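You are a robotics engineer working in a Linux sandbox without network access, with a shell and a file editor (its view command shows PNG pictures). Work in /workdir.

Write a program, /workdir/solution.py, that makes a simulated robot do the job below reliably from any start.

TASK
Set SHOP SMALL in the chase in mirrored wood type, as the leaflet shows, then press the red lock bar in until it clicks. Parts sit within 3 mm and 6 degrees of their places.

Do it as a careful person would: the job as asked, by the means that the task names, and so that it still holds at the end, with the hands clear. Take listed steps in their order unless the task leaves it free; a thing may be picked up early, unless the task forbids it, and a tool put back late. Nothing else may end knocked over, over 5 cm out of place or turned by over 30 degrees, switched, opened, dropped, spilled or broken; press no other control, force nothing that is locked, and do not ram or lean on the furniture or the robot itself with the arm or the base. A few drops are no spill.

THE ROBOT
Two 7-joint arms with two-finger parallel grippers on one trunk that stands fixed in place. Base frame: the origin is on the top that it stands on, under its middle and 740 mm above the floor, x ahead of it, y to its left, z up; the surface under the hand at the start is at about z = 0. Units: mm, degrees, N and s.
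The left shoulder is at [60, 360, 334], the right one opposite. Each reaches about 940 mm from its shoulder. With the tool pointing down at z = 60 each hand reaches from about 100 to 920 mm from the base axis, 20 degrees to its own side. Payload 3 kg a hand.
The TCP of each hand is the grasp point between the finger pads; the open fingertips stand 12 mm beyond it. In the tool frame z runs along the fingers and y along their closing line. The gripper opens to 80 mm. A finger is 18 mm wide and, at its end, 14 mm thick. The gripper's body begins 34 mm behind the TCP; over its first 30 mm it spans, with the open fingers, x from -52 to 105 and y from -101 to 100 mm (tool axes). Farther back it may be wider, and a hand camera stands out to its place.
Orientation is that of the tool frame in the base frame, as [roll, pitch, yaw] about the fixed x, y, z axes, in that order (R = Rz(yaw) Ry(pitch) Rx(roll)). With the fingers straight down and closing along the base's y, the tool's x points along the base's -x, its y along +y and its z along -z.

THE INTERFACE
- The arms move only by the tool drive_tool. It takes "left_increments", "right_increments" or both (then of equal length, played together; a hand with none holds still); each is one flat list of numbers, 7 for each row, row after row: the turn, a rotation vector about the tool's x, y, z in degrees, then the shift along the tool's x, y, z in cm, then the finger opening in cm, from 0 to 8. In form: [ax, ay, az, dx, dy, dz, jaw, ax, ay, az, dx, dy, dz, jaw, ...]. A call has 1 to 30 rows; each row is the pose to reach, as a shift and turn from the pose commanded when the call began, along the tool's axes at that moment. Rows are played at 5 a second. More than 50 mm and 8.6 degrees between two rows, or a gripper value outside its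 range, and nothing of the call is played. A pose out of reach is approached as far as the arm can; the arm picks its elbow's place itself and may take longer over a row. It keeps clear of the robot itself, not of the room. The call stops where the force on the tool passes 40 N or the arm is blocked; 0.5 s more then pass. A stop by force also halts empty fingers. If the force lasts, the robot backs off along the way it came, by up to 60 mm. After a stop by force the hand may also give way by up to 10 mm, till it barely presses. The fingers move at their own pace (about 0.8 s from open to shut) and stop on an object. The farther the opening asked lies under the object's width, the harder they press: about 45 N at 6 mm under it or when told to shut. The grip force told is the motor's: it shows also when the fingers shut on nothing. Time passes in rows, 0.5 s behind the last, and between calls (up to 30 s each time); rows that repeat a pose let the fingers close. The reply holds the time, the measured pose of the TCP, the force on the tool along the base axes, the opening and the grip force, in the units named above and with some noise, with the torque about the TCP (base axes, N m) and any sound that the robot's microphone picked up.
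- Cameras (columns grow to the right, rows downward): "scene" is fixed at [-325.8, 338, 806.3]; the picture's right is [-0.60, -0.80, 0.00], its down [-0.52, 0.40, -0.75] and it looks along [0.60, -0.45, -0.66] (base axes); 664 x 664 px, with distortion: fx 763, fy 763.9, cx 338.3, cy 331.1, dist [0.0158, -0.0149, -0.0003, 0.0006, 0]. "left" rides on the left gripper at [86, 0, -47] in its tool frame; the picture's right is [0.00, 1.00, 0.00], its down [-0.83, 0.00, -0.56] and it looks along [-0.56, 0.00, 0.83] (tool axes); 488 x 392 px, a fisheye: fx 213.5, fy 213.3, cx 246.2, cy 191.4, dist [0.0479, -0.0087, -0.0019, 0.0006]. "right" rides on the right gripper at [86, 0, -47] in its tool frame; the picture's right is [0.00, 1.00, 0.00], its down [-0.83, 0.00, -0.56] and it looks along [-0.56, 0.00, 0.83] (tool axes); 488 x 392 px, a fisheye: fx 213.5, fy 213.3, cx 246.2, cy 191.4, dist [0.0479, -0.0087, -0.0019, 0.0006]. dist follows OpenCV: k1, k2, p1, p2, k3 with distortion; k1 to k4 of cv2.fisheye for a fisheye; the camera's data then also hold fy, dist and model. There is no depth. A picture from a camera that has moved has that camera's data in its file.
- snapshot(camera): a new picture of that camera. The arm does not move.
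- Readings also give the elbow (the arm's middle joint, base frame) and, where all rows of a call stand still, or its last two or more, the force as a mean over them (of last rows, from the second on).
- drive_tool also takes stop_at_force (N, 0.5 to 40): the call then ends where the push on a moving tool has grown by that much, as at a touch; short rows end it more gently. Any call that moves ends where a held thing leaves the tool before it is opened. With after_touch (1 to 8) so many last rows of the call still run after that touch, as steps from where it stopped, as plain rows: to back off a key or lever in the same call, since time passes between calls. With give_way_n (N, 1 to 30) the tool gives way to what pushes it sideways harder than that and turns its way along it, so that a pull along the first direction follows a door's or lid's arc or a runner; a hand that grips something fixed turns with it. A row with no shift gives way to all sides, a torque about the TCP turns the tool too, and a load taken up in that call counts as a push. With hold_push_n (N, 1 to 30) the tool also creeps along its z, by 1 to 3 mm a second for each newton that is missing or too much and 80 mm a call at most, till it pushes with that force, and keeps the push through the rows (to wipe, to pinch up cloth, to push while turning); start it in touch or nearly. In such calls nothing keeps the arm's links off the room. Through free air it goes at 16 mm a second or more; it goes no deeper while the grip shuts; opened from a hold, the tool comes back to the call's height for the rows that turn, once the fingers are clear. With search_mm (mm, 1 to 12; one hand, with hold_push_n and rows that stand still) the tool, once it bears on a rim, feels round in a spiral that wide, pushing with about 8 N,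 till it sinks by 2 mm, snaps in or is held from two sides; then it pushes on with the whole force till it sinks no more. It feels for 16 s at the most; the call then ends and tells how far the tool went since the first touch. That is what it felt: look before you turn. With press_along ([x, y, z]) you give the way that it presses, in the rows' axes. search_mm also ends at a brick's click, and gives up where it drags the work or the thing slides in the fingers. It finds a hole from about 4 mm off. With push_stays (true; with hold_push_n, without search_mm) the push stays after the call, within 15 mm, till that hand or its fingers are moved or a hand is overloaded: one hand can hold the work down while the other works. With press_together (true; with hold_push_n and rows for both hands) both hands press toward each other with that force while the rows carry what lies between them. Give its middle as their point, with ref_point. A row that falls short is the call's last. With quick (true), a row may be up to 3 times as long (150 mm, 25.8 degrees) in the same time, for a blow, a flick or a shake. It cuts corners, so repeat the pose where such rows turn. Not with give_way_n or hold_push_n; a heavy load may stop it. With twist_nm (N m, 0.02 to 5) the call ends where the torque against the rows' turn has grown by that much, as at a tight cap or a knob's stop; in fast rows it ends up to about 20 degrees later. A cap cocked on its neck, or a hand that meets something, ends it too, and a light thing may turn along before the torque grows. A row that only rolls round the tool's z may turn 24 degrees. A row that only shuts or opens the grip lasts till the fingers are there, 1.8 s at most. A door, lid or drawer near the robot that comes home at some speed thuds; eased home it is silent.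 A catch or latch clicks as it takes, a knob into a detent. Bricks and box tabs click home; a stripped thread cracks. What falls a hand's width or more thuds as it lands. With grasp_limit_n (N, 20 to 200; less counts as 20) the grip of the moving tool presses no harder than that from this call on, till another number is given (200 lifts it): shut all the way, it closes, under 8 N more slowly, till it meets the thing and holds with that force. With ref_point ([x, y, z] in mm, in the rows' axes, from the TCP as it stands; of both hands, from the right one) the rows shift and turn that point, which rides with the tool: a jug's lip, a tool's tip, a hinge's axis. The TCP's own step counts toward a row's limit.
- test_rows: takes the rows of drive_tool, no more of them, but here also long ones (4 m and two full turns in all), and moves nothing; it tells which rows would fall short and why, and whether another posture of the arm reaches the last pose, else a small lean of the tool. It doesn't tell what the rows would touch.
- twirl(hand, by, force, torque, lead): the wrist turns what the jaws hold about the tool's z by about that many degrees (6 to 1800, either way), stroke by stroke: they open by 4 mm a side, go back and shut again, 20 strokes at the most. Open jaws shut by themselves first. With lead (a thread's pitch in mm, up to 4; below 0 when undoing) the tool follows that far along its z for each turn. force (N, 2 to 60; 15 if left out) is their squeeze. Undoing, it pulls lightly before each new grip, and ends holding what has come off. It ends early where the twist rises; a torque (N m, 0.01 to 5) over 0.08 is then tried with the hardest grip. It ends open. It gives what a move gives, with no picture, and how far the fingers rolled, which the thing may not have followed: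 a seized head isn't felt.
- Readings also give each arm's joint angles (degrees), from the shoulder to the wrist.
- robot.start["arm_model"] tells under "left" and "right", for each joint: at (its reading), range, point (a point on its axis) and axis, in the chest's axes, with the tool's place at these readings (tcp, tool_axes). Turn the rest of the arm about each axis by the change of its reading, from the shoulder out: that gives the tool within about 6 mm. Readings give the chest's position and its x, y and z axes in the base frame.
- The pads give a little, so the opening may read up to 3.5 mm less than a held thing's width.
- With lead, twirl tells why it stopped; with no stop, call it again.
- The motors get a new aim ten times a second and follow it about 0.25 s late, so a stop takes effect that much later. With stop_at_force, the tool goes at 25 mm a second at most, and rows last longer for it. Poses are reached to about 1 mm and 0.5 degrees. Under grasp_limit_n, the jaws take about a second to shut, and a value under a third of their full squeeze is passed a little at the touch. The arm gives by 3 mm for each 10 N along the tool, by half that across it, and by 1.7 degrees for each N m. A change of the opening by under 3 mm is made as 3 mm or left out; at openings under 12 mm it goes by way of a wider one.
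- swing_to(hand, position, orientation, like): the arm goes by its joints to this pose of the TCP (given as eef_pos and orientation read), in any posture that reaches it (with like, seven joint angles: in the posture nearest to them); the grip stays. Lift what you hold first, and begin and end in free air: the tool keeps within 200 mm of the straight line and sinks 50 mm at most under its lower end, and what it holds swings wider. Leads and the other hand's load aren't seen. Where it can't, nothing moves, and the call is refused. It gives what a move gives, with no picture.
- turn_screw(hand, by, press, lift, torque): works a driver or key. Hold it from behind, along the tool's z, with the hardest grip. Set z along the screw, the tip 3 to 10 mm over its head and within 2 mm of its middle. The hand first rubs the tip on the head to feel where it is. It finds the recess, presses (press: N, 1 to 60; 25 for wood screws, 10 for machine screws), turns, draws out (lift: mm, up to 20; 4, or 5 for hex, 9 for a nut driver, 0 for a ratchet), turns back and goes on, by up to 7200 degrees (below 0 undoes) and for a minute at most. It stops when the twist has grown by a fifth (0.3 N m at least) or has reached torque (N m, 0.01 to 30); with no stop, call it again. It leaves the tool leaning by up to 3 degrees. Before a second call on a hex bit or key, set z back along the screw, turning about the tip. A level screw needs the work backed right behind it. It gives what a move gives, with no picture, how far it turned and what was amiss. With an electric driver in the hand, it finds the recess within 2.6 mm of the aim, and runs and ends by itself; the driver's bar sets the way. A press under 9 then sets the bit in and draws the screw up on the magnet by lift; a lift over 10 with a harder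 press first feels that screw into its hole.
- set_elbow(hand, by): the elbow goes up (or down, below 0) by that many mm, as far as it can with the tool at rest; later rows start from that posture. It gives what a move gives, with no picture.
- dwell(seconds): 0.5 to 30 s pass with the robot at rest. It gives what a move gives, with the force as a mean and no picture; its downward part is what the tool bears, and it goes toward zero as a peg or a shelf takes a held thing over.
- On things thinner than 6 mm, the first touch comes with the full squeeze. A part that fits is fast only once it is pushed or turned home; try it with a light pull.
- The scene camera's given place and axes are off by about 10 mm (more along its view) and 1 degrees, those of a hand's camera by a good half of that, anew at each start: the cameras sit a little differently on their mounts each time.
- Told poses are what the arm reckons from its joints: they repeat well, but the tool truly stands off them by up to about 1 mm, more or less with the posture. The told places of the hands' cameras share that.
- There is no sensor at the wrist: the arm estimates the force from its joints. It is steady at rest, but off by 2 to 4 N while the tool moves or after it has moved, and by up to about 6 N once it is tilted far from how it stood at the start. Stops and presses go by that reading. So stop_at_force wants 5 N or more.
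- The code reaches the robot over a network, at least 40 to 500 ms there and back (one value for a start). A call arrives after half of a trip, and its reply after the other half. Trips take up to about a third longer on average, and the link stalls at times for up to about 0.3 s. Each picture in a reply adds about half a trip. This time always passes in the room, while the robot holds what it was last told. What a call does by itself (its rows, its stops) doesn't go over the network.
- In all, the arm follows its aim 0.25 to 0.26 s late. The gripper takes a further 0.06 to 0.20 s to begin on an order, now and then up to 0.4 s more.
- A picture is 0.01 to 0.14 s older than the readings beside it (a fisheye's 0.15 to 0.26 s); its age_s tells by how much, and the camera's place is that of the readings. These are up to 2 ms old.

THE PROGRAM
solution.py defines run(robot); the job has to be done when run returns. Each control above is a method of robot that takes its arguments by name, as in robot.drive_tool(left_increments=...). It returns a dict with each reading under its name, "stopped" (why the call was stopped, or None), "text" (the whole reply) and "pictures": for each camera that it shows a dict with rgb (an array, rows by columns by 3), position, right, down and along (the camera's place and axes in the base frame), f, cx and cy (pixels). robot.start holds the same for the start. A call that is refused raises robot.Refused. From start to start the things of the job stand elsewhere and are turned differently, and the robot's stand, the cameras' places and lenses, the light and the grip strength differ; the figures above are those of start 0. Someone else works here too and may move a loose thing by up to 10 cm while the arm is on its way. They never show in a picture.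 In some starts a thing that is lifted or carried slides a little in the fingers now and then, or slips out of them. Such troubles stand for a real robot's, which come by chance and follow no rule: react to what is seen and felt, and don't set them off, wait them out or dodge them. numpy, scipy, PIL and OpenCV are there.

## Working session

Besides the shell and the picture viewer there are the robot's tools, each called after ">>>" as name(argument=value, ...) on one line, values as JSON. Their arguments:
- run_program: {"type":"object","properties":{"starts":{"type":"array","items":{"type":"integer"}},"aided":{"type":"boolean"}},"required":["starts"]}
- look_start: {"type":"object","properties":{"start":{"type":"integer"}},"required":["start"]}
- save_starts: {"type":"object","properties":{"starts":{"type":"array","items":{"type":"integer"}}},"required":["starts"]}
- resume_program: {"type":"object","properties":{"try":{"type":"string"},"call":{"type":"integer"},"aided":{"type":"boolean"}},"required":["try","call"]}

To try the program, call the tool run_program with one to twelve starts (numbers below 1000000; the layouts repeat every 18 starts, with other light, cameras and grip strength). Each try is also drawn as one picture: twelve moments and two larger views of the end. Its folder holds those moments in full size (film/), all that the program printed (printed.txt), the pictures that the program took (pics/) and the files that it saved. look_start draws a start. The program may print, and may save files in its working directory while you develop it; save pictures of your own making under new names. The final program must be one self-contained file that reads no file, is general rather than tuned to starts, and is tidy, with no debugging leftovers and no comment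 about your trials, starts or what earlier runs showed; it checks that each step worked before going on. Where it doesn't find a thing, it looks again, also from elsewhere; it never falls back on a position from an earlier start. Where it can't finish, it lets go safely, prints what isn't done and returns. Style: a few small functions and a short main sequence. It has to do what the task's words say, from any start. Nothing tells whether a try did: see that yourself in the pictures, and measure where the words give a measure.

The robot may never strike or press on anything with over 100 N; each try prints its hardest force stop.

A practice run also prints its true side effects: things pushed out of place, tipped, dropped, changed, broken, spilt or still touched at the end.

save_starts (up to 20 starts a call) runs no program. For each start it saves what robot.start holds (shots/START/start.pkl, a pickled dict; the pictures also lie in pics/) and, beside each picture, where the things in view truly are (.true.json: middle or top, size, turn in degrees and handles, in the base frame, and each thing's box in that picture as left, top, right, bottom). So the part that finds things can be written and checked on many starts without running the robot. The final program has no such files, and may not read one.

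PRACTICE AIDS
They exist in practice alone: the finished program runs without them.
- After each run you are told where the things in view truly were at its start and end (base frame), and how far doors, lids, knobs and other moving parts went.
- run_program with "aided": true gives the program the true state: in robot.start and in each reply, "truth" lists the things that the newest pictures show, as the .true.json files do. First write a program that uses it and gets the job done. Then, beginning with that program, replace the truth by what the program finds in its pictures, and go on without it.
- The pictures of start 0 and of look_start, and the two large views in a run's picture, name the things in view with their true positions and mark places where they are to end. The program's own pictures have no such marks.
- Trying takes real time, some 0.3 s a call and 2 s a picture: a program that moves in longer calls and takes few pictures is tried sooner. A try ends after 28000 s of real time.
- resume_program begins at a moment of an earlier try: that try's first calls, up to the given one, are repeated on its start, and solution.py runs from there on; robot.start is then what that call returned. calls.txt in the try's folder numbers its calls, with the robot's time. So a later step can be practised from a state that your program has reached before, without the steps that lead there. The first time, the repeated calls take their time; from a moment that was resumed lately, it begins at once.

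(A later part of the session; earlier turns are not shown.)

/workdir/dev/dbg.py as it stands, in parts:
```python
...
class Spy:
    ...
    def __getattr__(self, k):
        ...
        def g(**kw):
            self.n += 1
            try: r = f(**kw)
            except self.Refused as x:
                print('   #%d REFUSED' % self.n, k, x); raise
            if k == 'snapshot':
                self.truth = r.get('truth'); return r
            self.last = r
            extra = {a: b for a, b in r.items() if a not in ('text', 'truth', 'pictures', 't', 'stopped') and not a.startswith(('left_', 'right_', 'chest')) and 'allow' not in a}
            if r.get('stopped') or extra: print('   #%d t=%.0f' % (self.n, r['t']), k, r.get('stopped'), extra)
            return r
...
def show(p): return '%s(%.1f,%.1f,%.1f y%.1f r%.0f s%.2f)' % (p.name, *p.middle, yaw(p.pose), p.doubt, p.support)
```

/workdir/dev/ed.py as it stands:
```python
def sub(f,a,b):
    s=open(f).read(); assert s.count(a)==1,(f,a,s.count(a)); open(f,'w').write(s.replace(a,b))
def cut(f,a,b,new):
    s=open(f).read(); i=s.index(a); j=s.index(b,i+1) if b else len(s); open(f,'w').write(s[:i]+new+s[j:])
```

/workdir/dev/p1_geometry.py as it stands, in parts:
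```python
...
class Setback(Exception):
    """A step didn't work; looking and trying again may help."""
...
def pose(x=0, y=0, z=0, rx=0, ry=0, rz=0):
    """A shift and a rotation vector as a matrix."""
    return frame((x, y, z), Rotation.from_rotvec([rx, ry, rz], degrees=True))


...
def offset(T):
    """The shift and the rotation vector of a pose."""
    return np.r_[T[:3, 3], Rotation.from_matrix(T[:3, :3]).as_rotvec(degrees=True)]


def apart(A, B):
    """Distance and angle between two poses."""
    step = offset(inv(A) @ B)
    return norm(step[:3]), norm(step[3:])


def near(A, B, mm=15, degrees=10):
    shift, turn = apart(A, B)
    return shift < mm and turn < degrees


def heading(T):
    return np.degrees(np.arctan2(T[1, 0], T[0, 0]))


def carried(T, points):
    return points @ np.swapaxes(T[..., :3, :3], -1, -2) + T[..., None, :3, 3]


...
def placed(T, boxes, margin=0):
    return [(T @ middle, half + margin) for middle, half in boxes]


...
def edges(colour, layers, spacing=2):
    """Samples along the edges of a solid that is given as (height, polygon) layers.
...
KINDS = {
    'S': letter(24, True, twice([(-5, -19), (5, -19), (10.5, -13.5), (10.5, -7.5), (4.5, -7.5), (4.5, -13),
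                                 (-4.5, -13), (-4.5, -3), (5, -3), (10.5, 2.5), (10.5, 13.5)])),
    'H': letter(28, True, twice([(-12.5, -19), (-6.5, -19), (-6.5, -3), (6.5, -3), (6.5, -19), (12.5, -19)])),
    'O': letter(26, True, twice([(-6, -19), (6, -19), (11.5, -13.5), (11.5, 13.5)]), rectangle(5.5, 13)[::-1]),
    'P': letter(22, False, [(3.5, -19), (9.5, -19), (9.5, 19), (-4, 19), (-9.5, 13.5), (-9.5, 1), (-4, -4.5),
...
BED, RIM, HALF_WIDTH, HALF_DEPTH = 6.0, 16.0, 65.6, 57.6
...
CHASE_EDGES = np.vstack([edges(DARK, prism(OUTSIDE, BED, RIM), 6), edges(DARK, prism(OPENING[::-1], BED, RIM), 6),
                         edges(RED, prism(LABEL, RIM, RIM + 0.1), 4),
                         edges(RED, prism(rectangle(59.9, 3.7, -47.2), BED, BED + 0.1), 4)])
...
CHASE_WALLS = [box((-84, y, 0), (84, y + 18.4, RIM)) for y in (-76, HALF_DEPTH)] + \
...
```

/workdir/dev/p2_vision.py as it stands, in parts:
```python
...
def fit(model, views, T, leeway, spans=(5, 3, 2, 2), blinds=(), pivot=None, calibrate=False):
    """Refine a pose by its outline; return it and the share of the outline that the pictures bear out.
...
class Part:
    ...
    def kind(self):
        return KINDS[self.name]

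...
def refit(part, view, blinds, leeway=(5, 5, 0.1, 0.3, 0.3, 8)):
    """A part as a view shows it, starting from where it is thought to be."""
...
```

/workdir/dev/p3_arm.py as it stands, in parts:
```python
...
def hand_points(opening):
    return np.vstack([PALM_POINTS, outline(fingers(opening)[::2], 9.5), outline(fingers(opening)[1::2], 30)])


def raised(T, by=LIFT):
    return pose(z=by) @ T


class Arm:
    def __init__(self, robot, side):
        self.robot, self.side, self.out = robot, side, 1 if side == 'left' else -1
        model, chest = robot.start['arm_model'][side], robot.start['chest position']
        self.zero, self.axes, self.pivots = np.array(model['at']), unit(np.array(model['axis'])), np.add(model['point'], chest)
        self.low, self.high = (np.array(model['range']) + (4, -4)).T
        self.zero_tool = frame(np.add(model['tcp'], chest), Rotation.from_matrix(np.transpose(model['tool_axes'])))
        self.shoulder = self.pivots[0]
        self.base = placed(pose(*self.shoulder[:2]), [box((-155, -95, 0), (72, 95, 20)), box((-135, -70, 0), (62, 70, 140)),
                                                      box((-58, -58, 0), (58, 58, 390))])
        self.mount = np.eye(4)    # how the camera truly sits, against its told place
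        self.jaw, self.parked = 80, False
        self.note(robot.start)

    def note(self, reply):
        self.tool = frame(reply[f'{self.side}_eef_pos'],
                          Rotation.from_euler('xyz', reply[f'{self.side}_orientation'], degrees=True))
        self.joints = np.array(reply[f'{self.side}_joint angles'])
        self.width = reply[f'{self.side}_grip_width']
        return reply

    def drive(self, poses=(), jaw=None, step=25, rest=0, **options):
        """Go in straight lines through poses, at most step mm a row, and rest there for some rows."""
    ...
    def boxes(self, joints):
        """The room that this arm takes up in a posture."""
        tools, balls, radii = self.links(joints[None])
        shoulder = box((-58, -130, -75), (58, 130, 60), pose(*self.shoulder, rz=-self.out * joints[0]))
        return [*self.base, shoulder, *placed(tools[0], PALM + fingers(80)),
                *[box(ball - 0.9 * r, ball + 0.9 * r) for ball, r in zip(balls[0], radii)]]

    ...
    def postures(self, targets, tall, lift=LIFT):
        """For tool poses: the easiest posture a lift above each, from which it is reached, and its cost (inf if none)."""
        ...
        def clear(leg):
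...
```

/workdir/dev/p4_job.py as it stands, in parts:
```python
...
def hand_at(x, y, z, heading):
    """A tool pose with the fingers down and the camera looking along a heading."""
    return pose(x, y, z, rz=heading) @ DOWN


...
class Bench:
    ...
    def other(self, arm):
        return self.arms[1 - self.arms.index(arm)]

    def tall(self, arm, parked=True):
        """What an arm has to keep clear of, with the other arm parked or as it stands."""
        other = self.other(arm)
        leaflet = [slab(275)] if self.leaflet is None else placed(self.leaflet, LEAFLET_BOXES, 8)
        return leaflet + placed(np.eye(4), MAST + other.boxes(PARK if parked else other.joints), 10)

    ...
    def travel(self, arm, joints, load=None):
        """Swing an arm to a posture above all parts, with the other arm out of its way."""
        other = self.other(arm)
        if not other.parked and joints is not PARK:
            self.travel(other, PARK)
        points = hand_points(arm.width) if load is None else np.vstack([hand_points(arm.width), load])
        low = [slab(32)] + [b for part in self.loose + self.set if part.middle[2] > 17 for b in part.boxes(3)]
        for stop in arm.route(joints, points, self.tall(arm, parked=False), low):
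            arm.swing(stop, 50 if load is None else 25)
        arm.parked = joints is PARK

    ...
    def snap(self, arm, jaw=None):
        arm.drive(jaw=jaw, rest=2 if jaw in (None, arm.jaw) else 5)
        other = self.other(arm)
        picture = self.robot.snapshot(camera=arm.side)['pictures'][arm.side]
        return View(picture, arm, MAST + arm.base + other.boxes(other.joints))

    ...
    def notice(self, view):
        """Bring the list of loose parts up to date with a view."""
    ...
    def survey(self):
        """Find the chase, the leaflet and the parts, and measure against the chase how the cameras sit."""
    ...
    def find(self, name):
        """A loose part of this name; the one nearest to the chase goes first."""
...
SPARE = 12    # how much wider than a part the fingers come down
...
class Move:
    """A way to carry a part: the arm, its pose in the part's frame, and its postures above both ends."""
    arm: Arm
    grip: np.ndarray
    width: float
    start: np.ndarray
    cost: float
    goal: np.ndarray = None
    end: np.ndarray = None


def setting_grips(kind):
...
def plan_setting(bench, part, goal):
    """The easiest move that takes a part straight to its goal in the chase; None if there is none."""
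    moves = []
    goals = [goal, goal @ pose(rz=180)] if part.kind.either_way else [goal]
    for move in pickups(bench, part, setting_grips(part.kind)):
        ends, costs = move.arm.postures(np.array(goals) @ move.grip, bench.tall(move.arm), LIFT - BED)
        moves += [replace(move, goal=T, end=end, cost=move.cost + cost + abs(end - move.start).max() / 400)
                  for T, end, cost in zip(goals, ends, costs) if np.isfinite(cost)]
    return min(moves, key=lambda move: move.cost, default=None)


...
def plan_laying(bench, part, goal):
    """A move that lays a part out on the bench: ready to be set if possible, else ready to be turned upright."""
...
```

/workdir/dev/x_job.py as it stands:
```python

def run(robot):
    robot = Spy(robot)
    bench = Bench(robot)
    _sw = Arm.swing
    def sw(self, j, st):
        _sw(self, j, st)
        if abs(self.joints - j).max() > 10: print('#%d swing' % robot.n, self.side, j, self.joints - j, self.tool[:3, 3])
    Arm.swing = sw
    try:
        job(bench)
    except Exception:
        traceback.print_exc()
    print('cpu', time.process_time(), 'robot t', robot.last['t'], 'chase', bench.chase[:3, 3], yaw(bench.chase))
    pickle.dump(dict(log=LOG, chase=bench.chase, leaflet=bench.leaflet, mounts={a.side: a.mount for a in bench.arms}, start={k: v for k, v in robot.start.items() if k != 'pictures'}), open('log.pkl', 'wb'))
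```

View /tmp/a.png

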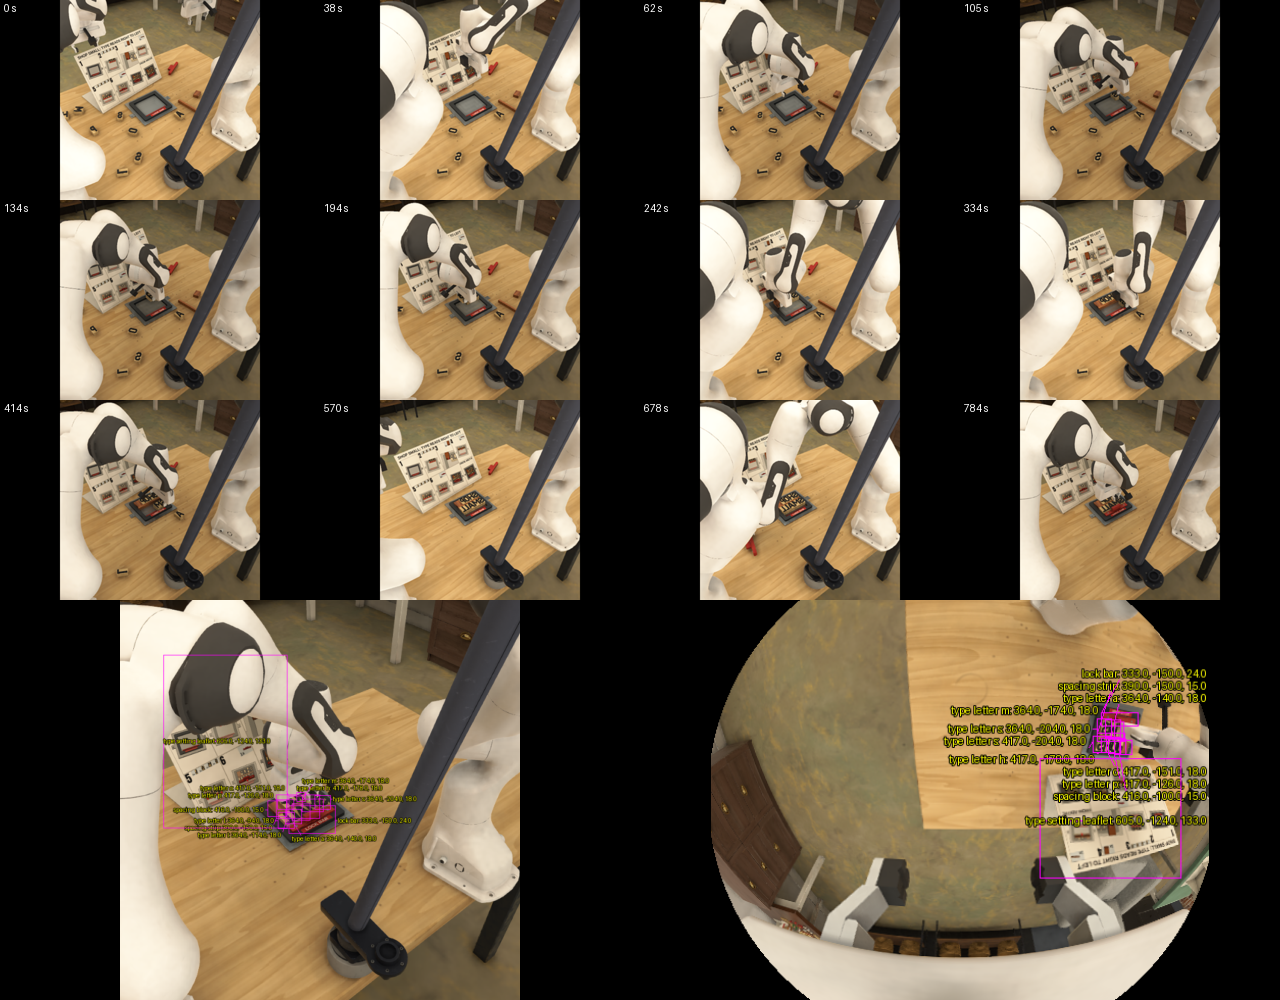

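```bash
cd /workdir/dev; cp p5_main.py old_p5.py; python - <<'E'
from ed import *
sub('p3_arm.py',"""        self.jaw, self.parked = 80, False
""","""        self.jaw, self.parked, self.clicked = 80, False, False
""")
sub('p3_arm.py',"""        self.width = reply[f'{self.side}_grip_width']
""","""        self.width = reply[f'{self.side}_grip_width']
        self.clicked |= any(sound in str(reply.get('heard')) for sound in ('snap', 'click'))
""")
sub('p4_job.py',"""        points = hand_points(arm.width) if load is None else np.vstack([hand_points(arm.width), load])""","""        points = np.vstack([hand_points(round(arm.width)), *([] if load is None else [load])])""")
sub('p4_job.py',"""    end: np.ndarray = None
""","""    end: np.ndarray = None
    sets: bool = False    # into the chase, rather than on to the bench
""")
sub('p4_job.py',"replace(move, goal=T, end=end, cost=move.cost + cost + abs(end - move.start).max() / 400)","replace(move, goal=T, end=end, sets=True, cost=move.cost + cost + abs(end - move.start).max() / 400)")
E
cat > p5_main.py <<'E'
# ------------------------------------------------------------------ handling

def line_up(bench, name, goal):
    """Hover over a part until a fresh picture bears out the plan for it; return the part and the move."""
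    for looks in range(8):
        part = bench.find(name)
        move = plan_setting(bench, part, goal) or plan_laying(bench, part, goal)
        if move is None:
            raise Setback(f'there is no way to grip the {name}')
        if looks and near(move.arm.tool, raised(part.pose @ move.grip)):
            return part, move
        bench.travel(move.arm, move.start)
        bench.notice(bench.snap(move.arm, 80))
    raise Setback(f"the {name} can't be made out")


def holds(move):
    return move.width - 4 < move.arm.width < move.width + 2


def take(bench, part, move):
    arm, tool = move.arm, part.pose @ move.grip
    arm.drive([raised(tool, 30)], move.width + SPARE, rest=2)
    if not arm.drive([tool], step=2.5, stop_at_force=8)['stopped']:
        arm.drive(jaw=0, rest=5)
    bench.loose.remove(part)
    if not holds(move):
        bench.failed.append((arm, tool))
        release(arm, min(80, move.width + SPARE))
        raise Setback(f"the {part.name} wasn't gripped")
    arm.drive([raised(tool)], step=12)


def carry(bench, part, move):
    """Bring a held part over its goal; return a view from there and how the part sits in the hand."""
    arm, held = move.arm, inv(move.grip)
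    if holds(move):
        bench.travel(arm, move.end, carried(held, part.kind.skin))
    view = bench.snap(arm)
    if not holds(move):
        raise Setback(f'the {part.name} slipped out')
    T, support = fit(Part(part.name, arm.tool @ held).edges(view), [view], arm.tool @ held,
                     (2, 0.7, 0.7, 0.3, 1, 1), (8, 5, 3, 2, 2), pivot=arm.tool)
    print('held', part.name, offset(inv(arm.tool) @ T @ inv(held)), '%.2f' % support)
    return view, inv(arm.tool) @ T


def release(arm, width):
    arm.drive(jaw=width, rest=4)
    arm.drive([raised(arm.tool)], step=12)


def lay(bench, part, move, held):
    """Put a held part down on the bench."""
    move.arm.drive([raised(move.goal, -0.5) @ inv(held)], step=2.5, stop_at_force=8)
    release(move.arm, move.width + SPARE)
    settled = pose(*move.goal[:2, 3], rz=heading(move.goal)) if move.goal[2, 2] > 0.7 else move.goal
    bench.loose.append(Part(part.name, settled, 400))


def way_in(name, slot):
    """The shifts and turns, from its slot, that a part passes through on its way in; it ends a little too far."""
    if name == 'strip':
        return [pose(z=14, rz=20), pose(z=1, rz=20), pose(z=1), pose()]
    if name == 'bar':
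        return [pose(z=26), pose()]
    short, on = (-2, 0.7) if slot[1, 3] > 0 else (0, 0)
    aside = -2.5 if slot[0, 3] - KINDS[name].size[0] / 2 > 5 - HALF_WIDTH else 0.4
    return [pose(-5, short, 27), pose(-5, short, 12), pose(aside, short, 12), pose(aside, short, 1),
            pose(0.8, on, 1), pose(0.8, on, 0)]


def locate_chase(bench, view, blinds=()):
    """The chase's pose as the arm that took the view has to reckon with it."""
    blinds = [*blinds, *[b for part in bench.set for b in part.boxes(1.5)]]
    T, support = fit(CHASE_EDGES, [view], bench.chase, (2, 2, 1, 0.3, 0.3, 0.5), blinds=blinds)
    if support < 0.5:
        raise Setback("the chase can't be made out")
    return T


def seat(bench, part, move, view, held, slot):
    """Lower a held part into its slot and let go of it."""
    arm = move.arm
    chase = locate_chase(bench, view, placed(arm.tool @ held, part.kind.boxes, 2))
    flip = inv(bench.chase @ slot) @ move.goal
    for shift in way_in(part.name, slot):
        tool = chase @ slot @ shift @ flip @ inv(held)
        sinking = arm.tool[2, 3] - tool[2, 3] > 4
        reply = arm.drive([tool], step=2.5, **({'stop_at_force': 9} if sinking else {}))
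        if norm(reply[arm.side + '_contact_force']) > 7: print('  at', offset(inv(chase @ slot) @ arm.tool @ held @ inv(flip)), reply[arm.side + '_contact_force'])
        if not holds(move):
            raise Setback(f'the {part.name} slipped out')
        if reply['stopped'] and (part.name != 'bar' or arm.tool[2, 3] - tool[2, 3] > RIM - BED - 1):
            raise Setback(f'the {part.name} met something on its way in')
    release(arm, move.width + 4)
    return Part(part.name, bench.chase @ slot @ flip)


def deviation(bench, view, part):
    """How far a part in the chase is from where it should be: its shift and turn, and how much of it is seen."""
    chase = locate_chase(bench, view)
    others = [b for other in bench.set if other is not part for b in other.boxes()] + placed(chase, CHASE_WALLS)
    place = chase @ inv(bench.chase) @ part.pose
    seen = refit(Part(part.name, place), view, others, (2, 2, 0.1, 0.3, 0.3, 3))
    error = np.r_[(seen.middle - Part(part.name, place).middle) @ chase[:3, :3], apart(place, seen.pose)[1]]
    print('set', part.name, error, '%.2f' % seen.support)
    return error, seen.support


def let_go(bench):
    """Put down whatever a hand holds, and lift the hands clear."""
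    for arm in bench.arms:
        if arm.jaw == 0 and arm.width > 5:
            arm.drive([raised(arm.tool, 12 - arm.tool[2, 3])], step=2.5, stop_at_force=7)
            arm.drive(jaw=min(80, arm.width + 4), rest=4)
        if arm.tool[2, 3] < 70:
            arm.drive([raised(arm.tool, 70 - arm.tool[2, 3])], step=12)


def set_part(bench, name, slot):
    for _ in range(8):
        move = None
        try:
            part, move = line_up(bench, name, bench.chase @ slot)
            take(bench, part, move)
            view, held = carry(bench, part, move)
            if move.sets:
                bench.set.append(seat(bench, part, move, view, held, slot))
                return deviation(bench, bench.snap(move.arm, 80), bench.set[-1])
            lay(bench, part, move, held)
        except Setback as setback:
            print('SETBACK', setback, bench.robot.n)
            let_go(bench)
            if move is None:
                raise
            bench.notice(bench.snap(move.arm, 80))
    raise Setback(f"the {name} won't go in")


def hand_over_chase(bench, spot, opening):
    """Hover with the handier arm over a tool pose in the chase; return the arm, that pose and the chase."""
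    options = [(arm, T, *arm.postures((bench.chase @ T)[None], bench.tall(arm), 45))
               for arm in bench.arms for T in (spot, spot @ pose(rz=180))]
    arm, T, joints, cost = min(options, key=lambda o: o[3][0] + o[0].parked + abs(o[2] - o[0].joints).max() / 200)
    if np.isinf(cost[0]):
        raise Setback("no hand can get to the chase")
    bench.travel(arm, joints[0])
    return arm, T, locate_chase(bench, bench.snap(arm, opening))


def push_up(bench, parts, gap, places, opening, tip):
    """Push parts across a gap, away from the lock bar's side, with the fingertips at a height."""
    edge = min(carried(inv(bench.chase) @ part.pose, part.kind.skin)[:, 1].min() for part in parts)
    arm, tool, chase = hand_over_chase(bench, hand_at(0, edge - 9, tip + 12, 90), opening)
    for x in places:
        above, behind, home, back = (chase @ pose(x, y, z) @ tool for y, z in ((-4, 25), (-4, 0), (gap + 1.3, 0), (gap - 3, 0)))
        arm.drive([above])
        if arm.drive([behind], step=2.5, stop_at_force=8)['stopped']:
            raise Setback('the fingers met something in the chase')
        reply = arm.drive([home], step=2, rest=1)
        print('  pushed', offset(inv(home) @ arm.tool), reply[arm.side + '_contact_force'])
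        arm.drive([back, raised(back, 25)], step=8)
    arm.drive([raised(chase @ tool, 45)])
    view = bench.snap(arm, 80)
    for part in parts:
        part.pose = pose(*bench.chase[:3, 1] * gap) @ part.pose
    for part in parts:
        deviation(bench, view, part)


def press_bar(bench):
    arm, tool, chase = hand_over_chase(bench, hand_at(0, BAR_Y, BED + 36 + 12, 90), 0)
    for force in (15, 28, 37):
        arm.drive([raised(chase @ tool, 10)])
        arm.drive([raised(chase @ tool, -22)], step=1.5, stop_at_force=force)
        print('pressed', force, (arm.tool - chase @ tool)[2, 3], [a.clicked for a in bench.arms])
        if any(arm.clicked for arm in bench.arms):
            break
    arm.drive([raised(chase @ tool, 60)])
    view = bench.snap(arm, 80)
    for part in bench.set:
        deviation(bench, view, part)


# ------------------------------------------------------------------ the job

FAR_Y, STRIP_Y, NEAR_Y, BAR_Y = 36.6, 10.6, -15.4, -47.0
STRIP_GAP, ROW_GAP = 30, 18.2    # how far short of their places these are let go, as a finger has to fit in behind


def row(names, y):
    """Names and slots, from the chase's right wall leftward."""
    ends = HALF_WIDTH - np.cumsum([0] + [KINDS[name].size[0] for name in names])
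    return [(name, pose((right + left) / 2, y, BED)) for name, right, left in zip(names, ends, ends[1:])]


def job(bench):
    bench.survey()
    print(len(bench.loose), '; '.join(show(p) for p in bench.loose))
    for name, slot in row([*'SHOP', 'block'], FAR_Y):
        set_part(bench, name, slot)
    set_part(bench, 'strip', pose(0, STRIP_Y - STRIP_GAP, BED))
    push_up(bench, bench.set[-1:], STRIP_GAP, [0], 80, BED + 3)
    for name, slot in row('SMALL', NEAR_Y - ROW_GAP):
        set_part(bench, name, slot)
    push_up(bench, bench.set[-5:], ROW_GAP, [39, -45, -9], 12, RIM + 1.5)
    set_part(bench, 'bar', pose(0, BAR_Y, BED))
    press_bar(bench)

E
python - <<'E'
from ed import *
sub('dbg.py',"and 'allow' not in a}","and 'allow' not in a and 'stop' not in a}")
open('dbg.py','a').write('''_take = take
def take(bench, part, move):
    print('#%d take' % bench.robot.n, show(part), move.arm.side, '%.1f' % move.cost, 'lean %.0f' % np.degrees(np.arccos(-(part.pose @ move.grip)[2, 2].clip(-1, 1))), 'SET' if move.sets else 'LAY %s' % move.goal[:3, 3])
    return _take(bench, part, move)
''')
E
./mk.sh p1_geometry.py p2_vision.py p3_arm.py p4_job.py p5_main.py dbg.py x_job.py
```

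```text
built
```

>>> run_program(starts=[1,2,3,4,5,6], aided=true)

```text
start 1: the program ran to its end; ended at 520 s after 341 calls; force stops 0; side effects: none; picture: runs/019_start1/film.png
truly, at the start (base frame, mm): type letter s middle [246.0, 0.0, 12.0], turned -5.0 degrees; type letter h middle [303.0, 168.0, 12.0], turned -132.0 degrees; type letter o middle [373.0, 242.0, 12.0], turned 105.0 degrees; type letter p middle [460.0, 165.0, 12.0], turned 60.0 degrees; type letter s middle [596.0, 150.0, 12.0], turned -56.0 degrees; type letter m middle [456.0, 33.0, 12.0], turned -105.0 degrees; type letter a middle [230.0, 126.0, 12.0], turned -9.0 degrees; type letter l middle [393.0, 117.0, 12.0], turned 95.0 degrees; type letter l middle [336.0, 66.0, 12.0], turned 145.0 degrees; spacing block middle [236.0, -285.0, 9.0], turned 15.0 degrees; spacing strip middle [285.0, -476.0, 9.0], turned -98.0 degrees; lock bar middle [181.0, -154.0, 10.0], turned 46.0 degrees; type setting leaflet middle [633.0, -114.0, 133.0], turned -86.0 degrees
truly, at the end (base frame, mm): type letter s middle [416.0, -154.0, 18.0], turned -90.0 degrees; type letter h middle [417.0, -128.0, 18.0], turned -90.0 degrees; type letter o middle [417.0, -101.0, 18.0], turned 90.0 degrees; type letter p middle [417.0, -76.0, 18.0], turned -90.0 degrees; type letter s middle [347.0, -154.0, 18.0], turned -90.0 degrees; type letter m middle [348.0, -124.0, 18.0], turned -90.0 degrees; type letter a middle [348.0, -91.0, 18.0], turned -90.0 degrees; type letter l middle [393.0, 117.0, 12.0], turned 95.0 degrees; type letter l middle [347.0, -65.0, 18.0], turned -90.0 degrees; spacing block middle [416.0, -50.0, 15.0], turned -90.0 degrees; spacing strip middle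 [390.0, -100.0, 15.0], turned -90.0 degrees; lock bar middle [181.0, -154.0, 10.0], turned 46.0 degrees
.1 r179 s0.98) right -1.1 lean 0 SET
held P [ 0.6  0.1  0.1  0.   0.1 -0.2] 0.71
set P [-0.8 -0.5 -0.   1.2] 0.74
#149 take block(235.7,-285.9,9.0 y15.6 r292 s0.70) right 3.0 lean 0 SET
held block [-0.6  0.3  0.3 -0.   1.  -0. ] 0.80
set block [-0.2 -0.3 -0.   0.1] 0.73
#177 take strip(284.1,-475.5,9.2 y82.2 r245 s0.83) right 3.3 lean 0 SET
held strip [ 0.2  0.7  0.6  0.1 -0.5  0. ] 0.84
set strip [ 0.1 -0.5 -0.   0.2] 0.80
  pushed [-1.3 -0.6  0.1  0.1 -0.2 -0.1] [-4.3, -1.8, 1.3]
set strip [-0.3 -0.  -0.   0.1] 0.86
#219 take S(653.5,146.4,11.5 y124.2 r134 s1.00) left 4.6 lean 45 LAY [319.  200.6   0. ]
held S [-0.2  0.4 -0.3  0.1  0.4 -0.3] 0.96
#239 take S(318.4,201.2,11.5 y89.9 r209 s0.91) right -1.4 lean 0 SET
held S [ 0.6  0.1  0.1 -0.1 -0.5  0.1] 0.71
  at [-1.6  0.1  0.8  0.1  0.3 -0. ] [-2.4, 12.0, 2.1]
set S [-0.4 -0.  -0.   0.3] 0.93
#261 take M(456.3,33.5,11.6 y-105.1 r173 s1.00) right -0.4 lean 0 LAY [319.  200.6   0. ]
held M [-0.4  0.2 -0.2 -0.   0.2  0.1] 0.88
#274 take M(318.9,200.9,11.5 y-90.3 r232 s0.85) right -1.6 lean 0 SET
held M [-1.3  0.4  0.2 -0.   0.4 -0.1] 0.65
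  at [-0.8  0.3  1.   0.   0.3 -0. ] [0.6, 7.7, 1.0]
set M [-0.3  0.3  0.   0.1] 0.79
#295 take A(230.4,125.3,11.5 y-8.4 r269 s0.76) right -1.7 lean 0 SET
held A [-1.1  0.3  0.1  0.  -0.5 -0.2] 0.69
  at [-1.4  0.4  1.   0.2  0.2  0.2] [0.0, 8.5, -0.5]
set A [-0.4 -0.1  0.   0.4] 0.68
#316 take L(335.7,65.7,11.5 y145.6 r181 s0.98) right -1.6 lean 0 SET
held L [-0.5  0.6  0.2 -0.1  0.4  0.1] 0.90
set L [-0.3  0.9  0.   0.5] 0.87
SETBACK the left arm finds no clear way 341
Traceback (most recent call last):
  File "solution.py", line 1171, in run
    job(bench)
    ~~~^^^^^^^
  File "solution.py", line 1122, in job
    set_part(bench, name, slot)
    ~~~~~~~~^^^^^^^^^^^^^^^^^^^
  File "solution.py", line 1041, in set_part
    part, move = line_up(bench, name, bench.chase @ slot)
                 ~~~~~~~^^^^^^^^^^^^^^^^^^^^^^^^^^^^^^^^^
  File "solution.py", line 928, in line_up
    bench.travel(move.arm, move.start)
    ~~~~~~~~~~~~^^^^^^^^^^^^^^^^^^^^^^
  File "solution.py", line 716, in travel
    for stop in arm.route(joints, points, self.tall(arm, parked=False), low):
                ~~~~~~~~~^^^^^^^^^^^^^^^^^^^^^^^^^^^^^^^^^^^^^^^^^^^^^^^^^^^
  File "solution.py", line 665, in route
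    raise Setback(f'the {self.side} arm finds no clear way')
<run_path>.Setback: the left arm finds no clear way
cpu 30.848713441 robot t 519.8 chase [379.2 -99.3   0. ] -89.95521920059673

start 2: the program ran to its end; ended at 53 s after 32 calls; force stops 0; side effects: none; picture: runs/019_start2/film.png
truly, at the start (base frame, mm): type letter s middle [489.0, 232.0, 12.0], turned -3.0 degrees; type letter h middle [161.0, 194.0, 12.0], turned 102.0 degrees; type letter o middle [213.0, 325.0, 12.0], turned 37.0 degrees; type letter p middle [233.0, 30.0, 12.0], turned 144.0 degrees; type letter s middle [427.0, 234.0, 12.0], turned 167.0 degrees; type letter m middle [468.0, 137.0, 12.0], turned -161.0 degrees; type letter a middle [509.0, 11.0, 12.0], turned 171.0 degrees; type letter l middle [416.0, 59.0, 12.0], turned 177.0 degrees; type letter l middle [225.0, 109.0, 12.0], turned -141.0 degrees; spacing block middle [478.0, -252.0, 9.0], turned -154.0 degrees; type setting leaflet middle [650.0, -51.0, 133.0], turned -91.0 degrees
truly, at the end (base frame, mm): type letter s middle [489.0, 232.0, 12.0], turned -3.0 degrees; type letter h middle [161.0, 194.0, 12.0], turned 102.0 degrees; type letter o middle [213.0, 325.0, 12.0], turned 37.0 degrees; type letter p middle [233.0, 30.0, 12.0], turned 144.0 degrees; type letter s middle [427.0, 234.0, 12.0], turned 167.0 degrees; type letter m middle [468.0, 137.0, 12.0], turned -161.0 degrees; type letter a middle [509.0, 11.0, 12.0], turned 171.0 degrees; type letter l middle [416.0, 59.0, 12.0], turned 177.0 degrees; type letter l middle [225.0, 109.0, 12.0], turned -141.0 degrees; spacing block middle [478.0, -252.0, 9.0], turned -154.0 degrees; spacing strip middle [201.0, -300.0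, 9.0], turned 11.0 degrees; lock bar middle [185.0, -166.0, 10.0], turned -14.0 degrees; type setting leaflet middle [650.0, -51.0, 133.0], turned -91.0 degrees
Traceback (most recent call last):
  File "solution.py", line 1171, in run
    job(bench)
    ~~~^^^^^^^
  File "solution.py", line 1115, in job
    bench.survey()
    ~~~~~~~~~~~~^^
  File "solution.py", line 780, in survey
    raise Setback(f"the {arm.side} camera can't be checked against the chase")
<run_path>.Setback: the right camera can't be checked against the chase
cpu 3.655903658 robot t 52.8 chase [385.3 -91.3  -0. ] -89.8216457496052

start 3: the program ran to its end; ended at 700 s after 431 calls; force stops 0; side effects: none; picture: runs/019_start3/film.png
truly, at the start (base frame, mm): type letter s middle [514.0, 273.0, 12.0], turned 50.0 degrees; type letter h middle [426.0, 333.0, 12.0], turned -21.0 degrees; type letter o middle [233.0, 119.0, 12.0], turned 73.0 degrees; type letter p middle [398.0, 412.0, 12.0], turned -52.0 degrees; type letter s middle [280.0, 316.0, 12.0], turned -180.0 degrees; type letter m middle [424.0, 228.0, 12.0], turned 159.0 degrees; type letter a middle [197.0, -70.0, 12.0], turned 30.0 degrees; type letter l middle [259.0, 245.0, 12.0], turned -173.0 degrees; type letter l middle [343.0, 157.0, 12.0], turned -178.0 degrees; spacing block middle [478.0, -306.0, 9.0], turned -125.0 degrees; spacing strip middle [395.0, -265.0, 9.0], turned -84.0 degrees; lock bar middle [167.0, -191.0, 10.0], turned -50.0 degrees; type setting leaflet middle [615.0, -8.0, 133.0], turned -89.0 degrees
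truly, at the end (base frame, mm): type letter s middle [417.0, -54.0, 18.0], turned 90.0 degrees; type letter h middle [417.0, -28.0, 18.0], turned -90.0 degrees; type letter o middle [417.0, -1.0, 18.0], turned 90.0 degrees; type letter p middle [417.0, 24.0, 18.0], turned -90.0 degrees; type letter s middle [364.0, -54.0, 18.0], turned 90.0 degrees; type letter m middle [364.0, -24.0, 18.0], turned -90.0 degrees; type letter a middle [364.0, 9.0, 18.0], turned -90.0 degrees; type letter l middle [364.0, 56.0, 18.0], turned -90.0 degrees; type letter l middle [364.0, 35.0, 18.0], turned -90.0 degrees; spacing block middle [416.0, 50.0, 15.0], turned -90.0 degrees; spacing strip middle [390.0, -1.0, 15.0], turned -90.0 degrees; lock bar middle [333.0, 0.0, 24.0], turned -90.0 degrees; type setting leaflet middle [615.0, -8.0, 133.0], turned -89.0 degrees
.  -0.1 -0.4] 0.60
set M [-0.4 -0.6 -0.   0.3] 0.79
#279 take A(196.2,-70.7,11.6 y29.7 r266 s0.78) left -1.5 lean 0 SET
held A [ 0.   0.3  0.1 -0.  -0.2  0.4] 0.75
set A [-0.6 -0.4  0.   0.1] 0.73
#306 take L(343.3,157.0,11.5 y-178.2 r180 s0.98) right -1.7 lean 0 SET
held L [ 0.1  0.1  0.1 -0.1  0.2  0.3] 0.83
set L [-0.4  0.4 -0.   0.4] 0.90
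#327 take L(258.7,245.0,11.5 y-172.7 r180 s0.98) right -1.6 lean 0 SET
held L [-0.7  0.   0.1 -0.1  0.2  0.3] 0.83
set L [ 0.3 -0.3 -0.   0.3] 0.83
  pushed [ 1.8  0.   0.3  0.   0.2 -0.2] [-6.7, -0.8, 1.6]
  pushed [ 1.6  0.1 -0.1 -0.2  0.1 -0.2] [-5.3, -1.9, 1.6]
  pushed [ 1.6 -0.3  0.   0.4  0.1  0.1] [-2.0, 0.5, 1.5]
set S [0.6 0.6 0.  0.2] 0.75
set M [0.4 0.6 0.  0.3] 0.92
set A [-0.4  0.4  0.   0.2] 0.78
set L [-1.   0.3  0.   0.6] 0.96
set L [-1.5  0.4  0.   0. ] 1.00
#371 take bar(165.9,-191.5,10.1 y-50.8 r287 s1.00) left 0.8 lean 0 LAY [ 353.9 -307.3   10. ]
held bar [0.3 0.1 0.9 0.1 2.8 0. ] 1.00
#385 take bar(341.7,-293.9,10.1 y-141.2 r278 s0.98) left 2.5 lean 22 LAY [292.2 207.6   1.7]
   #389 t=636 drive_tool stopped in row 4 (left hand): the held thing left the tool; the commanded pose is now the measured one {}
   #390 t=636 drive_tool stopped in row 1 (left hand): the held thing left the tool; the commanded pose is now the measured one {}
SETBACK the bar slipped out 391
#406 take bar(349.2,-299.8,18.4 y41.4 r202 s1.00) left -1.7 lean 1 SET
held bar [ 0.2 -0.1  0.3 -0.1  0.6  0. ] 0.80
  at [-0.3  0.1  1.9  0.   0.3  0.1] [-1.4, 3.2, 6.4]
set bar [1.7 0.1 0.1 1.3] 0.93
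   #426 t=692 drive_tool stopped in row 11 (left hand): the force on the tool changed by as much as was asked; the commanded pose now lies on the row's line, as far along as the tool got {}
pressed 15 1.63020603878023 [False, False]
   #428 t=696 drive_tool stopped in row 14 (left hand): the force on the tool changed by as much as was asked; the commanded pose now lies on the row's line, as far along as the tool got {'heard': 'snap'}
pressed 28 0.4302060387802342 [True, False]
set S [ 0.4  0.3 -0.   0.2] 0.81
set H [0.3 0.3 0.  0. ] 0.94
set O [0.2 0.3 0.  0.6] 0.89
set P [-0.1  0.2  0.   0.5] 0.89
set block [ 0.3 -0.8  0.   0.1] 0.91
set strip [ 0.9  0.9 -0.   0.3] 0.80
set S [0.2 0.1 0.  0.2] 0.84
set M [ 0.2 -0.2  0.   0.3] 0.97
set A [-0.4 -0.3 -0.   0.1] 0.81
set L [-1.1  0.  -0.   0.1] 0.98
set L [-1.3  0.1 -0.   0.2] 0.96
set bar [-0.1 -0.8  0.   0.6] 0.98
cpu 36.56741123 robot t 699.6 chase [379.6  -1.    0. ] -90.23192529941183

start 4: the program ran to its end; ended at 82 s after 47 calls; force stops 0; side effects: none; picture: runs/019_start4/film.png
truly, at the start (base frame, mm): type letter s middle [88.0, 73.0, 12.0], turned 98.0 degrees; type letter h middle [386.0, 73.0, 12.0], turned 58.0 degrees; type letter o middle [211.0, -34.0, 12.0], turned 163.0 degrees; type letter p middle [440.0, 185.0, 12.0], turned -140.0 degrees; type letter s middle [314.0, 244.0, 12.0], turned 87.0 degrees; type letter m middle [210.0, 62.0, 12.0], turned -25.0 degrees; type letter a middle [252.0, 331.0, 12.0], turned 140.0 degrees; type letter l middle [379.0, 362.0, 12.0], turned -152.0 degrees; type letter l middle [243.0, 133.0, 12.0], turned -87.0 degrees; spacing block middle [247.0, -439.0, 9.0], turned 4.0 degrees; spacing strip middle [192.0, -203.0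, 9.0], turned -98.0 degrees; lock bar middle [439.0, -285.0, 10.0], turned 105.0 degrees; type setting leaflet middle [596.0, -9.0, 133.0], turned -91.0 degrees
truly, at the end (base frame, mm): type letter s middle [88.0, 73.0, 12.0], turned 98.0 degrees; type letter h middle [386.0, 73.0, 12.0], turned 58.0 degrees; type letter o middle [211.0, -34.0, 12.0], turned 163.0 degrees; type letter p middle [440.0, 185.0, 12.0], turned -140.0 degrees; type letter s middle [314.0, 244.0, 12.0], turned 87.0 degrees; type letter m middle [210.0, 62.0, 12.0], turned -25.0 degrees; type letter a middle [252.0, 331.0, 12.0], turned 140.0 degrees; type letter l middle [379.0, 362.0, 12.0], turned -152.0 degrees; type letter l middle [243.0, 133.0, 12.0], turned -87.0 degrees; spacing block middle [247.0, -439.0, 9.0], turned 4.0 degrees; spacing strip middle [192.0, -203.0, 9.0], turned -98.0 degrees; lock bar middle [439.0, -285.0, 10.0], turned 105.0 degrees; type setting leaflet middle [596.0, -9.0, 133.0], turned -91.0 degrees
#27 swing right [ 51.3   0.7  -0.2 156.5   0.   22.8  49.1] [-24.2  -0.   24.1  -0.1  -0.7   0.1   0.5] [311.3 -49.1 120.4]
#30 swing right [ 43.9   0.6   4.1 156.6  -0.1  22.8 -43.9] [-19.6   0.1  19.5   0.1  -0.3  -0.2   0.3] [326.  -63.6 119.5]
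12 P(440.8,184.9,11.5 y-140.5 r355 s0.98); S(314.0,244.2,11.5 y86.6 r343 s1.00); O(211.3,-34.0,11.5 y163.8 r319 s0.99); M(210.0,61.1,11.5 y-24.7 r255 s0.93); S(88.7,73.0,11.5 y99.2 r859 s0.98); A(253.1,332.2,11.5 y140.8 r627 s0.78); strip(190.3,-202.3,9.0 y81.9 r615 s0.95); H(386.4,72.4,11.5 y58.4 r243 s1.00); block(246.7,-438.5,9.0 y-178.0 r544 s0.83); bar(438.6,-284.4,10.0 y105.1 r376 s0.97); L(242.7,133.3,11.5 y-87.6 r397 s1.00); A(367.7,50.4,11.5 y-103.5 r536 s0.49)
SETBACK there is no way to grip the S 47
Traceback (most recent call last):
  File "solution.py", line 1171, in run
    job(bench)
    ~~~^^^^^^^
  File "solution.py", line 1118, in job
    set_part(bench, name, slot)
    ~~~~~~~~^^^^^^^^^^^^^^^^^^^
  File "solution.py", line 1041, in set_part
    part, move = line_up(bench, name, bench.chase @ slot)
                 ~~~~~~~^^^^^^^^^^^^^^^^^^^^^^^^^^^^^^^^^
  File "solution.py", line 925, in line_up
    raise Setback(f'there is no way to grip the {name}')
<run_path>.Setback: there is no way to grip the S
cpu 9.582445908 robot t 81.8 chase [330.3 -50.5   0. ] -90.12208104952953

start 5: the program ran to its end; ended at 312 s after 186 calls; force stops 0; side effects: none; picture: runs/019_start5/film.png
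truly, at the start (base frame, mm): type letter s middle [297.0, 439.0, 12.0], turned -145.0 degrees; type letter h middle [214.0, 299.0, 12.0], turned 157.0 degrees; type letter o middle [326.0, 296.0, 12.0], turned 122.0 degrees; type letter p middle [195.0, 14.0, 12.0], turned 121.0 degrees; type letter s middle [374.0, 369.0, 12.0], turned -33.0 degrees; type letter m middle [466.0, 146.0, 12.0], turned -22.0 degrees; type letter a middle [239.0, 132.0, 12.0], turned -10.0 degrees; type letter l middle [292.0, 124.0, 12.0], turned 165.0 degrees; type letter l middle [272.0, 38.0, 12.0], turned 0.0 degrees; spacing block middle [562.0, -235.0, 9.0], turned -78.0 degrees; spacing strip middle [447.0, -170.0, 9.0], turned 40.0 degrees; lock bar middle [332.0, -166.0, 10.0], turned 102.0 degrees; type setting leaflet middle [648.0, 55.0, 133.0], turned -91.0 degrees
truly, at the end (base frame, mm): type letter s middle [297.0, 439.0, 12.0], turned -145.0 degrees; type letter h middle [415.0, -27.0, 18.0], turned -90.0 degrees; type letter o middle [326.0, 296.0, 12.0], turned 122.0 degrees; type letter s middle [416.0, -54.0, 18.0], turned -90.0 degrees; type letter m middle [466.0, 146.0, 12.0], turned -22.0 degrees; type letter a middle [239.0, 132.0, 12.0], turned -10.0 degrees; type letter l middle [292.0, 124.0, 12.0], turned 165.0 degrees; type letter l middle [272.0, 38.0, 12.0], turned 0.0 degrees; spacing block middle [562.0, -235.0, 9.0], turned -78.0 degrees; spacing strip middle [447.0, -170.0, 9.0], turned 40.0 degrees; lock bar middle [332.0, -166.0, 10.0], turned 102.0 degrees
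12 L(271.8,38.7,11.5 y0.1 r174 s1.00); L(292.0,124.8,11.5 y165.2 r263 s1.00); A(239.0,132.2,11.5 y-9.4 r347 s0.83); M(466.2,145.6,11.5 y-22.6 r289 s0.97); O(326.2,295.4,11.5 y121.5 r360 s1.00); S(374.1,368.0,11.5 y148.3 r402 s1.00); S(297.2,438.4,11.5 y35.6 r457 s1.00); block(561.4,-235.8,9.0 y101.5 r514 s0.92); bar(331.7,-165.9,10.0 y102.3 r360 s0.99); strip(446.6,-170.2,9.1 y39.7 r375 s0.94); P(194.3,14.7,11.5 y121.4 r409 s0.96); H(214.6,299.1,11.5 y157.8 r596 s1.00)
#55 take S(374.0,368.5,11.5 y147.6 r190 s0.91) right -0.6 lean 0 SET
held S [ 0.6  0.  -0.1  0.1 -0.5 -0.5] 0.52
set S [-0.5 -0.2 -0.   0.2] 0.97
#84 take H(213.3,299.1,11.5 y157.1 r264 s0.84) left 5.0 lean 0 SET
held H [ 2.8  0.1  0.9 -0.  -0.1 -0.2] 0.85
   #101 t=161 drive_tool stopped in row 5 (left hand): the force on the tool changed by as much as was asked; the commanded pose now lies on the row's line, as far along as the tool got {}
SETBACK the H met something on its way in 101
   #102 t=162 drive_tool stopped in row 3 (left hand): the force on the tool changed by as much as was asked; the commanded pose now lies on the row's line, as far along as the tool got {}
SETBACK the H can't be found 186
Traceback (most recent call last):
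  File "solution.py", line 1171, in run
    job(bench)
    ~~~^^^^^^^
  File "solution.py", line 1118, in job
    set_part(bench, name, slot)
    ~~~~~~~~^^^^^^^^^^^^^^^^^^^
  File "solution.py", line 1041, in set_part
    part, move = line_up(bench, name, bench.chase @ slot)
                 ~~~~~~~^^^^^^^^^^^^^^^^^^^^^^^^^^^^^^^^^
  File "solution.py", line 922, in line_up
    part = bench.find(name)
  File "solution.py", line 792, in find
    raise Setback(f"the {name} can't be found")
<run_path>.Setback: the H can't be found
cpu 25.813186582 robot t 311.8 chase [380.  -0.  -0.] -90.01303789047641

start 6: the program ran to its end; ended at 387 s after 223 calls; force stops 0; side effects: none; picture: runs/019_start6/film.png
truly, at the start (base frame, mm): type letter s middle [172.0, 192.0, 12.0], turned 61.0 degrees; type letter h middle [296.0, 286.0, 12.0], turned 75.0 degrees; type letter o middle [364.0, 109.0, 12.0], turned 53.0 degrees; type letter p middle [172.0, 70.0, 12.0], turned 171.0 degrees; type letter s middle [103.0, 232.0, 12.0], turned -149.0 degrees; type letter m middle [270.0, 79.0, 12.0], turned -4.0 degrees; type letter a middle [121.0, -66.0, 12.0], turned 129.0 degrees; type letter l middle [189.0, 367.0, 12.0], turned -23.0 degrees; type letter l middle [376.0, 414.0, 12.0], turned 111.0 degrees; spacing block middle [285.0, -234.0, 9.0], turned 109.0 degrees; spacing strip middle [333.0, -342.0, 9.0], turned -83.0 degrees; lock bar middle [83.0, -219.0, 10.0], turned -69.0 degrees; type setting leaflet middle [591.0, -35.0, 133.0], turned -90.0 degrees
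truly, at the end (base frame, mm): type letter s middle [366.0, -104.0, 18.0], turned -90.0 degrees; type letter h middle [366.0, -78.0, 18.0], turned 90.0 degrees; type letter o middle [366.0, -51.0, 18.0], turned 90.0 degrees; type letter p middle [365.0, -22.0, 18.0], turned -90.0 degrees; type letter s middle [103.0, 232.0, 12.0], turned -149.0 degrees; type letter m middle [270.0, 79.0, 12.0], turned -4.0 degrees; type letter a middle [121.0, -66.0, 12.0], turned 129.0 degrees; type letter l middle [189.0, 367.0, 12.0], turned -23.0 degrees; type letter l middle [376.0, 414.0, 12.0], turned 111.0 degrees; spacing block middle [285.0, -234.0, 9.0], turned 109.0 degrees; spacing strip middle [333.0, -342.0, 9.0], turned -83.0 degrees; lock bar middle [83.0, -219.0, 10.0], turned -69.0 degrees; type setting leaflet middle [591.0, -35.0, 133.0], turned -90.0 degrees
#27 swing right [ 51.7   1.6  -0.3 155.2   0.   23.1  49.4] [-18.8  -0.   18.6   0.1  -1.2   0.1   0.9] [313.1 -42.3 120.3]
#30 swing right [ 44.2   1.5   4.1 155.4  -0.3  23.1 -43.4] [-15.8   0.1  15.7  -0.   -1.3   0.    1. ] [328.9 -56.9 119.7]
12 O(363.9,108.8,11.5 y52.5 r404 s1.00); H(295.9,285.9,11.5 y75.0 r350 s1.00); L(375.9,413.2,11.5 y111.2 r425 s1.00); A(120.2,-66.2,11.5 y128.9 r567 s0.79); P(172.1,69.4,11.5 y171.9 r538 s0.95); S(171.7,193.1,11.5 y60.9 r641 s0.98); S(102.7,233.0,11.5 y30.5 r778 s0.98); L(189.0,368.3,11.5 y-23.0 r662 s1.00); block(285.2,-233.9,9.0 y108.6 r374 s0.94); bar(84.3,-219.7,9.9 y-68.9 r874 s1.00); strip(333.4,-342.8,9.0 y97.1 r389 s0.94); M(269.9,79.6,11.5 y-4.4 r288 s0.96)
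#53 take S(171.9,192.4,11.5 y61.6 r205 s0.91) left 3.9 lean 0 SET
held S [-0.9 -0.3 -0.8 -0.  -0.2 -0. ] 0.81
  at [-0.3 -0.4  0.5  0.   0.4  0.1] [-5.9, 4.5, 3.0]
set S [ 0.3 -0.2  0.   0.2] 0.84
#98 take H(295.9,285.9,11.5 y75.1 r350 s1.00) right -1.5 lean 0 SET
held H [-0.1  0.3 -0.6 -0.1 -1.1  0.3] 0.74
  at [-0.1 -0.3  0.7  0.  -0.  -0.1] [-5.6, 3.6, 2.7]
set H [-0.8 -0.2 -0.   0.2] 0.46
#120 take O(364.5,109.3,11.5 y52.7 r252 s0.80) right -1.8 lean 0 SET
held O [ 0.4 -0.1 -0.3 -0.   0.2  0.2] 0.88
  at [-0.  -0.1  0.9 -0.3  0.3 -0.2] [-5.4, 4.5, 1.2]
set O [-0.4 -0.2  0.   0.1] 0.95
#141 take P(171.7,70.0,11.5 y174.3 r318 s0.63) right -0.6 lean 0 SET
held P [ 1.9  0.3 -0.5  0.1 -0.5 -0.3] 0.80
   #154 t=258 drive_tool stopped in row 5 (right hand): the force on the tool changed by as much as was asked; the commanded pose now lies on the row's line, as far along as the tool got {}
SETBACK the P met something on its way in 154
   #155 t=259 drive_tool stopped in row 2 (right hand): the force on the tool changed by as much as was asked; the commanded pose now lies on the row's line, as far along as the tool got {}
SETBACK there is no way to grip the P 223
Traceback (most recent call last):
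  File "solution.py", line 1171, in run
    job(bench)
    ~~~^^^^^^^
  File "solution.py", line 1118, in job
    set_part(bench, name, slot)
    ~~~~~~~~^^^^^^^^^^^^^^^^^^^
  File "solution.py", line 1041, in set_part
    part, move = line_up(bench, name, bench.chase @ slot)
                 ~~~~~~~^^^^^^^^^^^^^^^^^^^^^^^^^^^^^^^^^
  File "solution.py", line 925, in line_up
    raise Setback(f'there is no way to grip the {name}')
<run_path>.Setback: there is no way to grip the P
cpu 22.86770372 robot t 386.8 chase [330.  -49.8   0. ] -90.03423152960713
```

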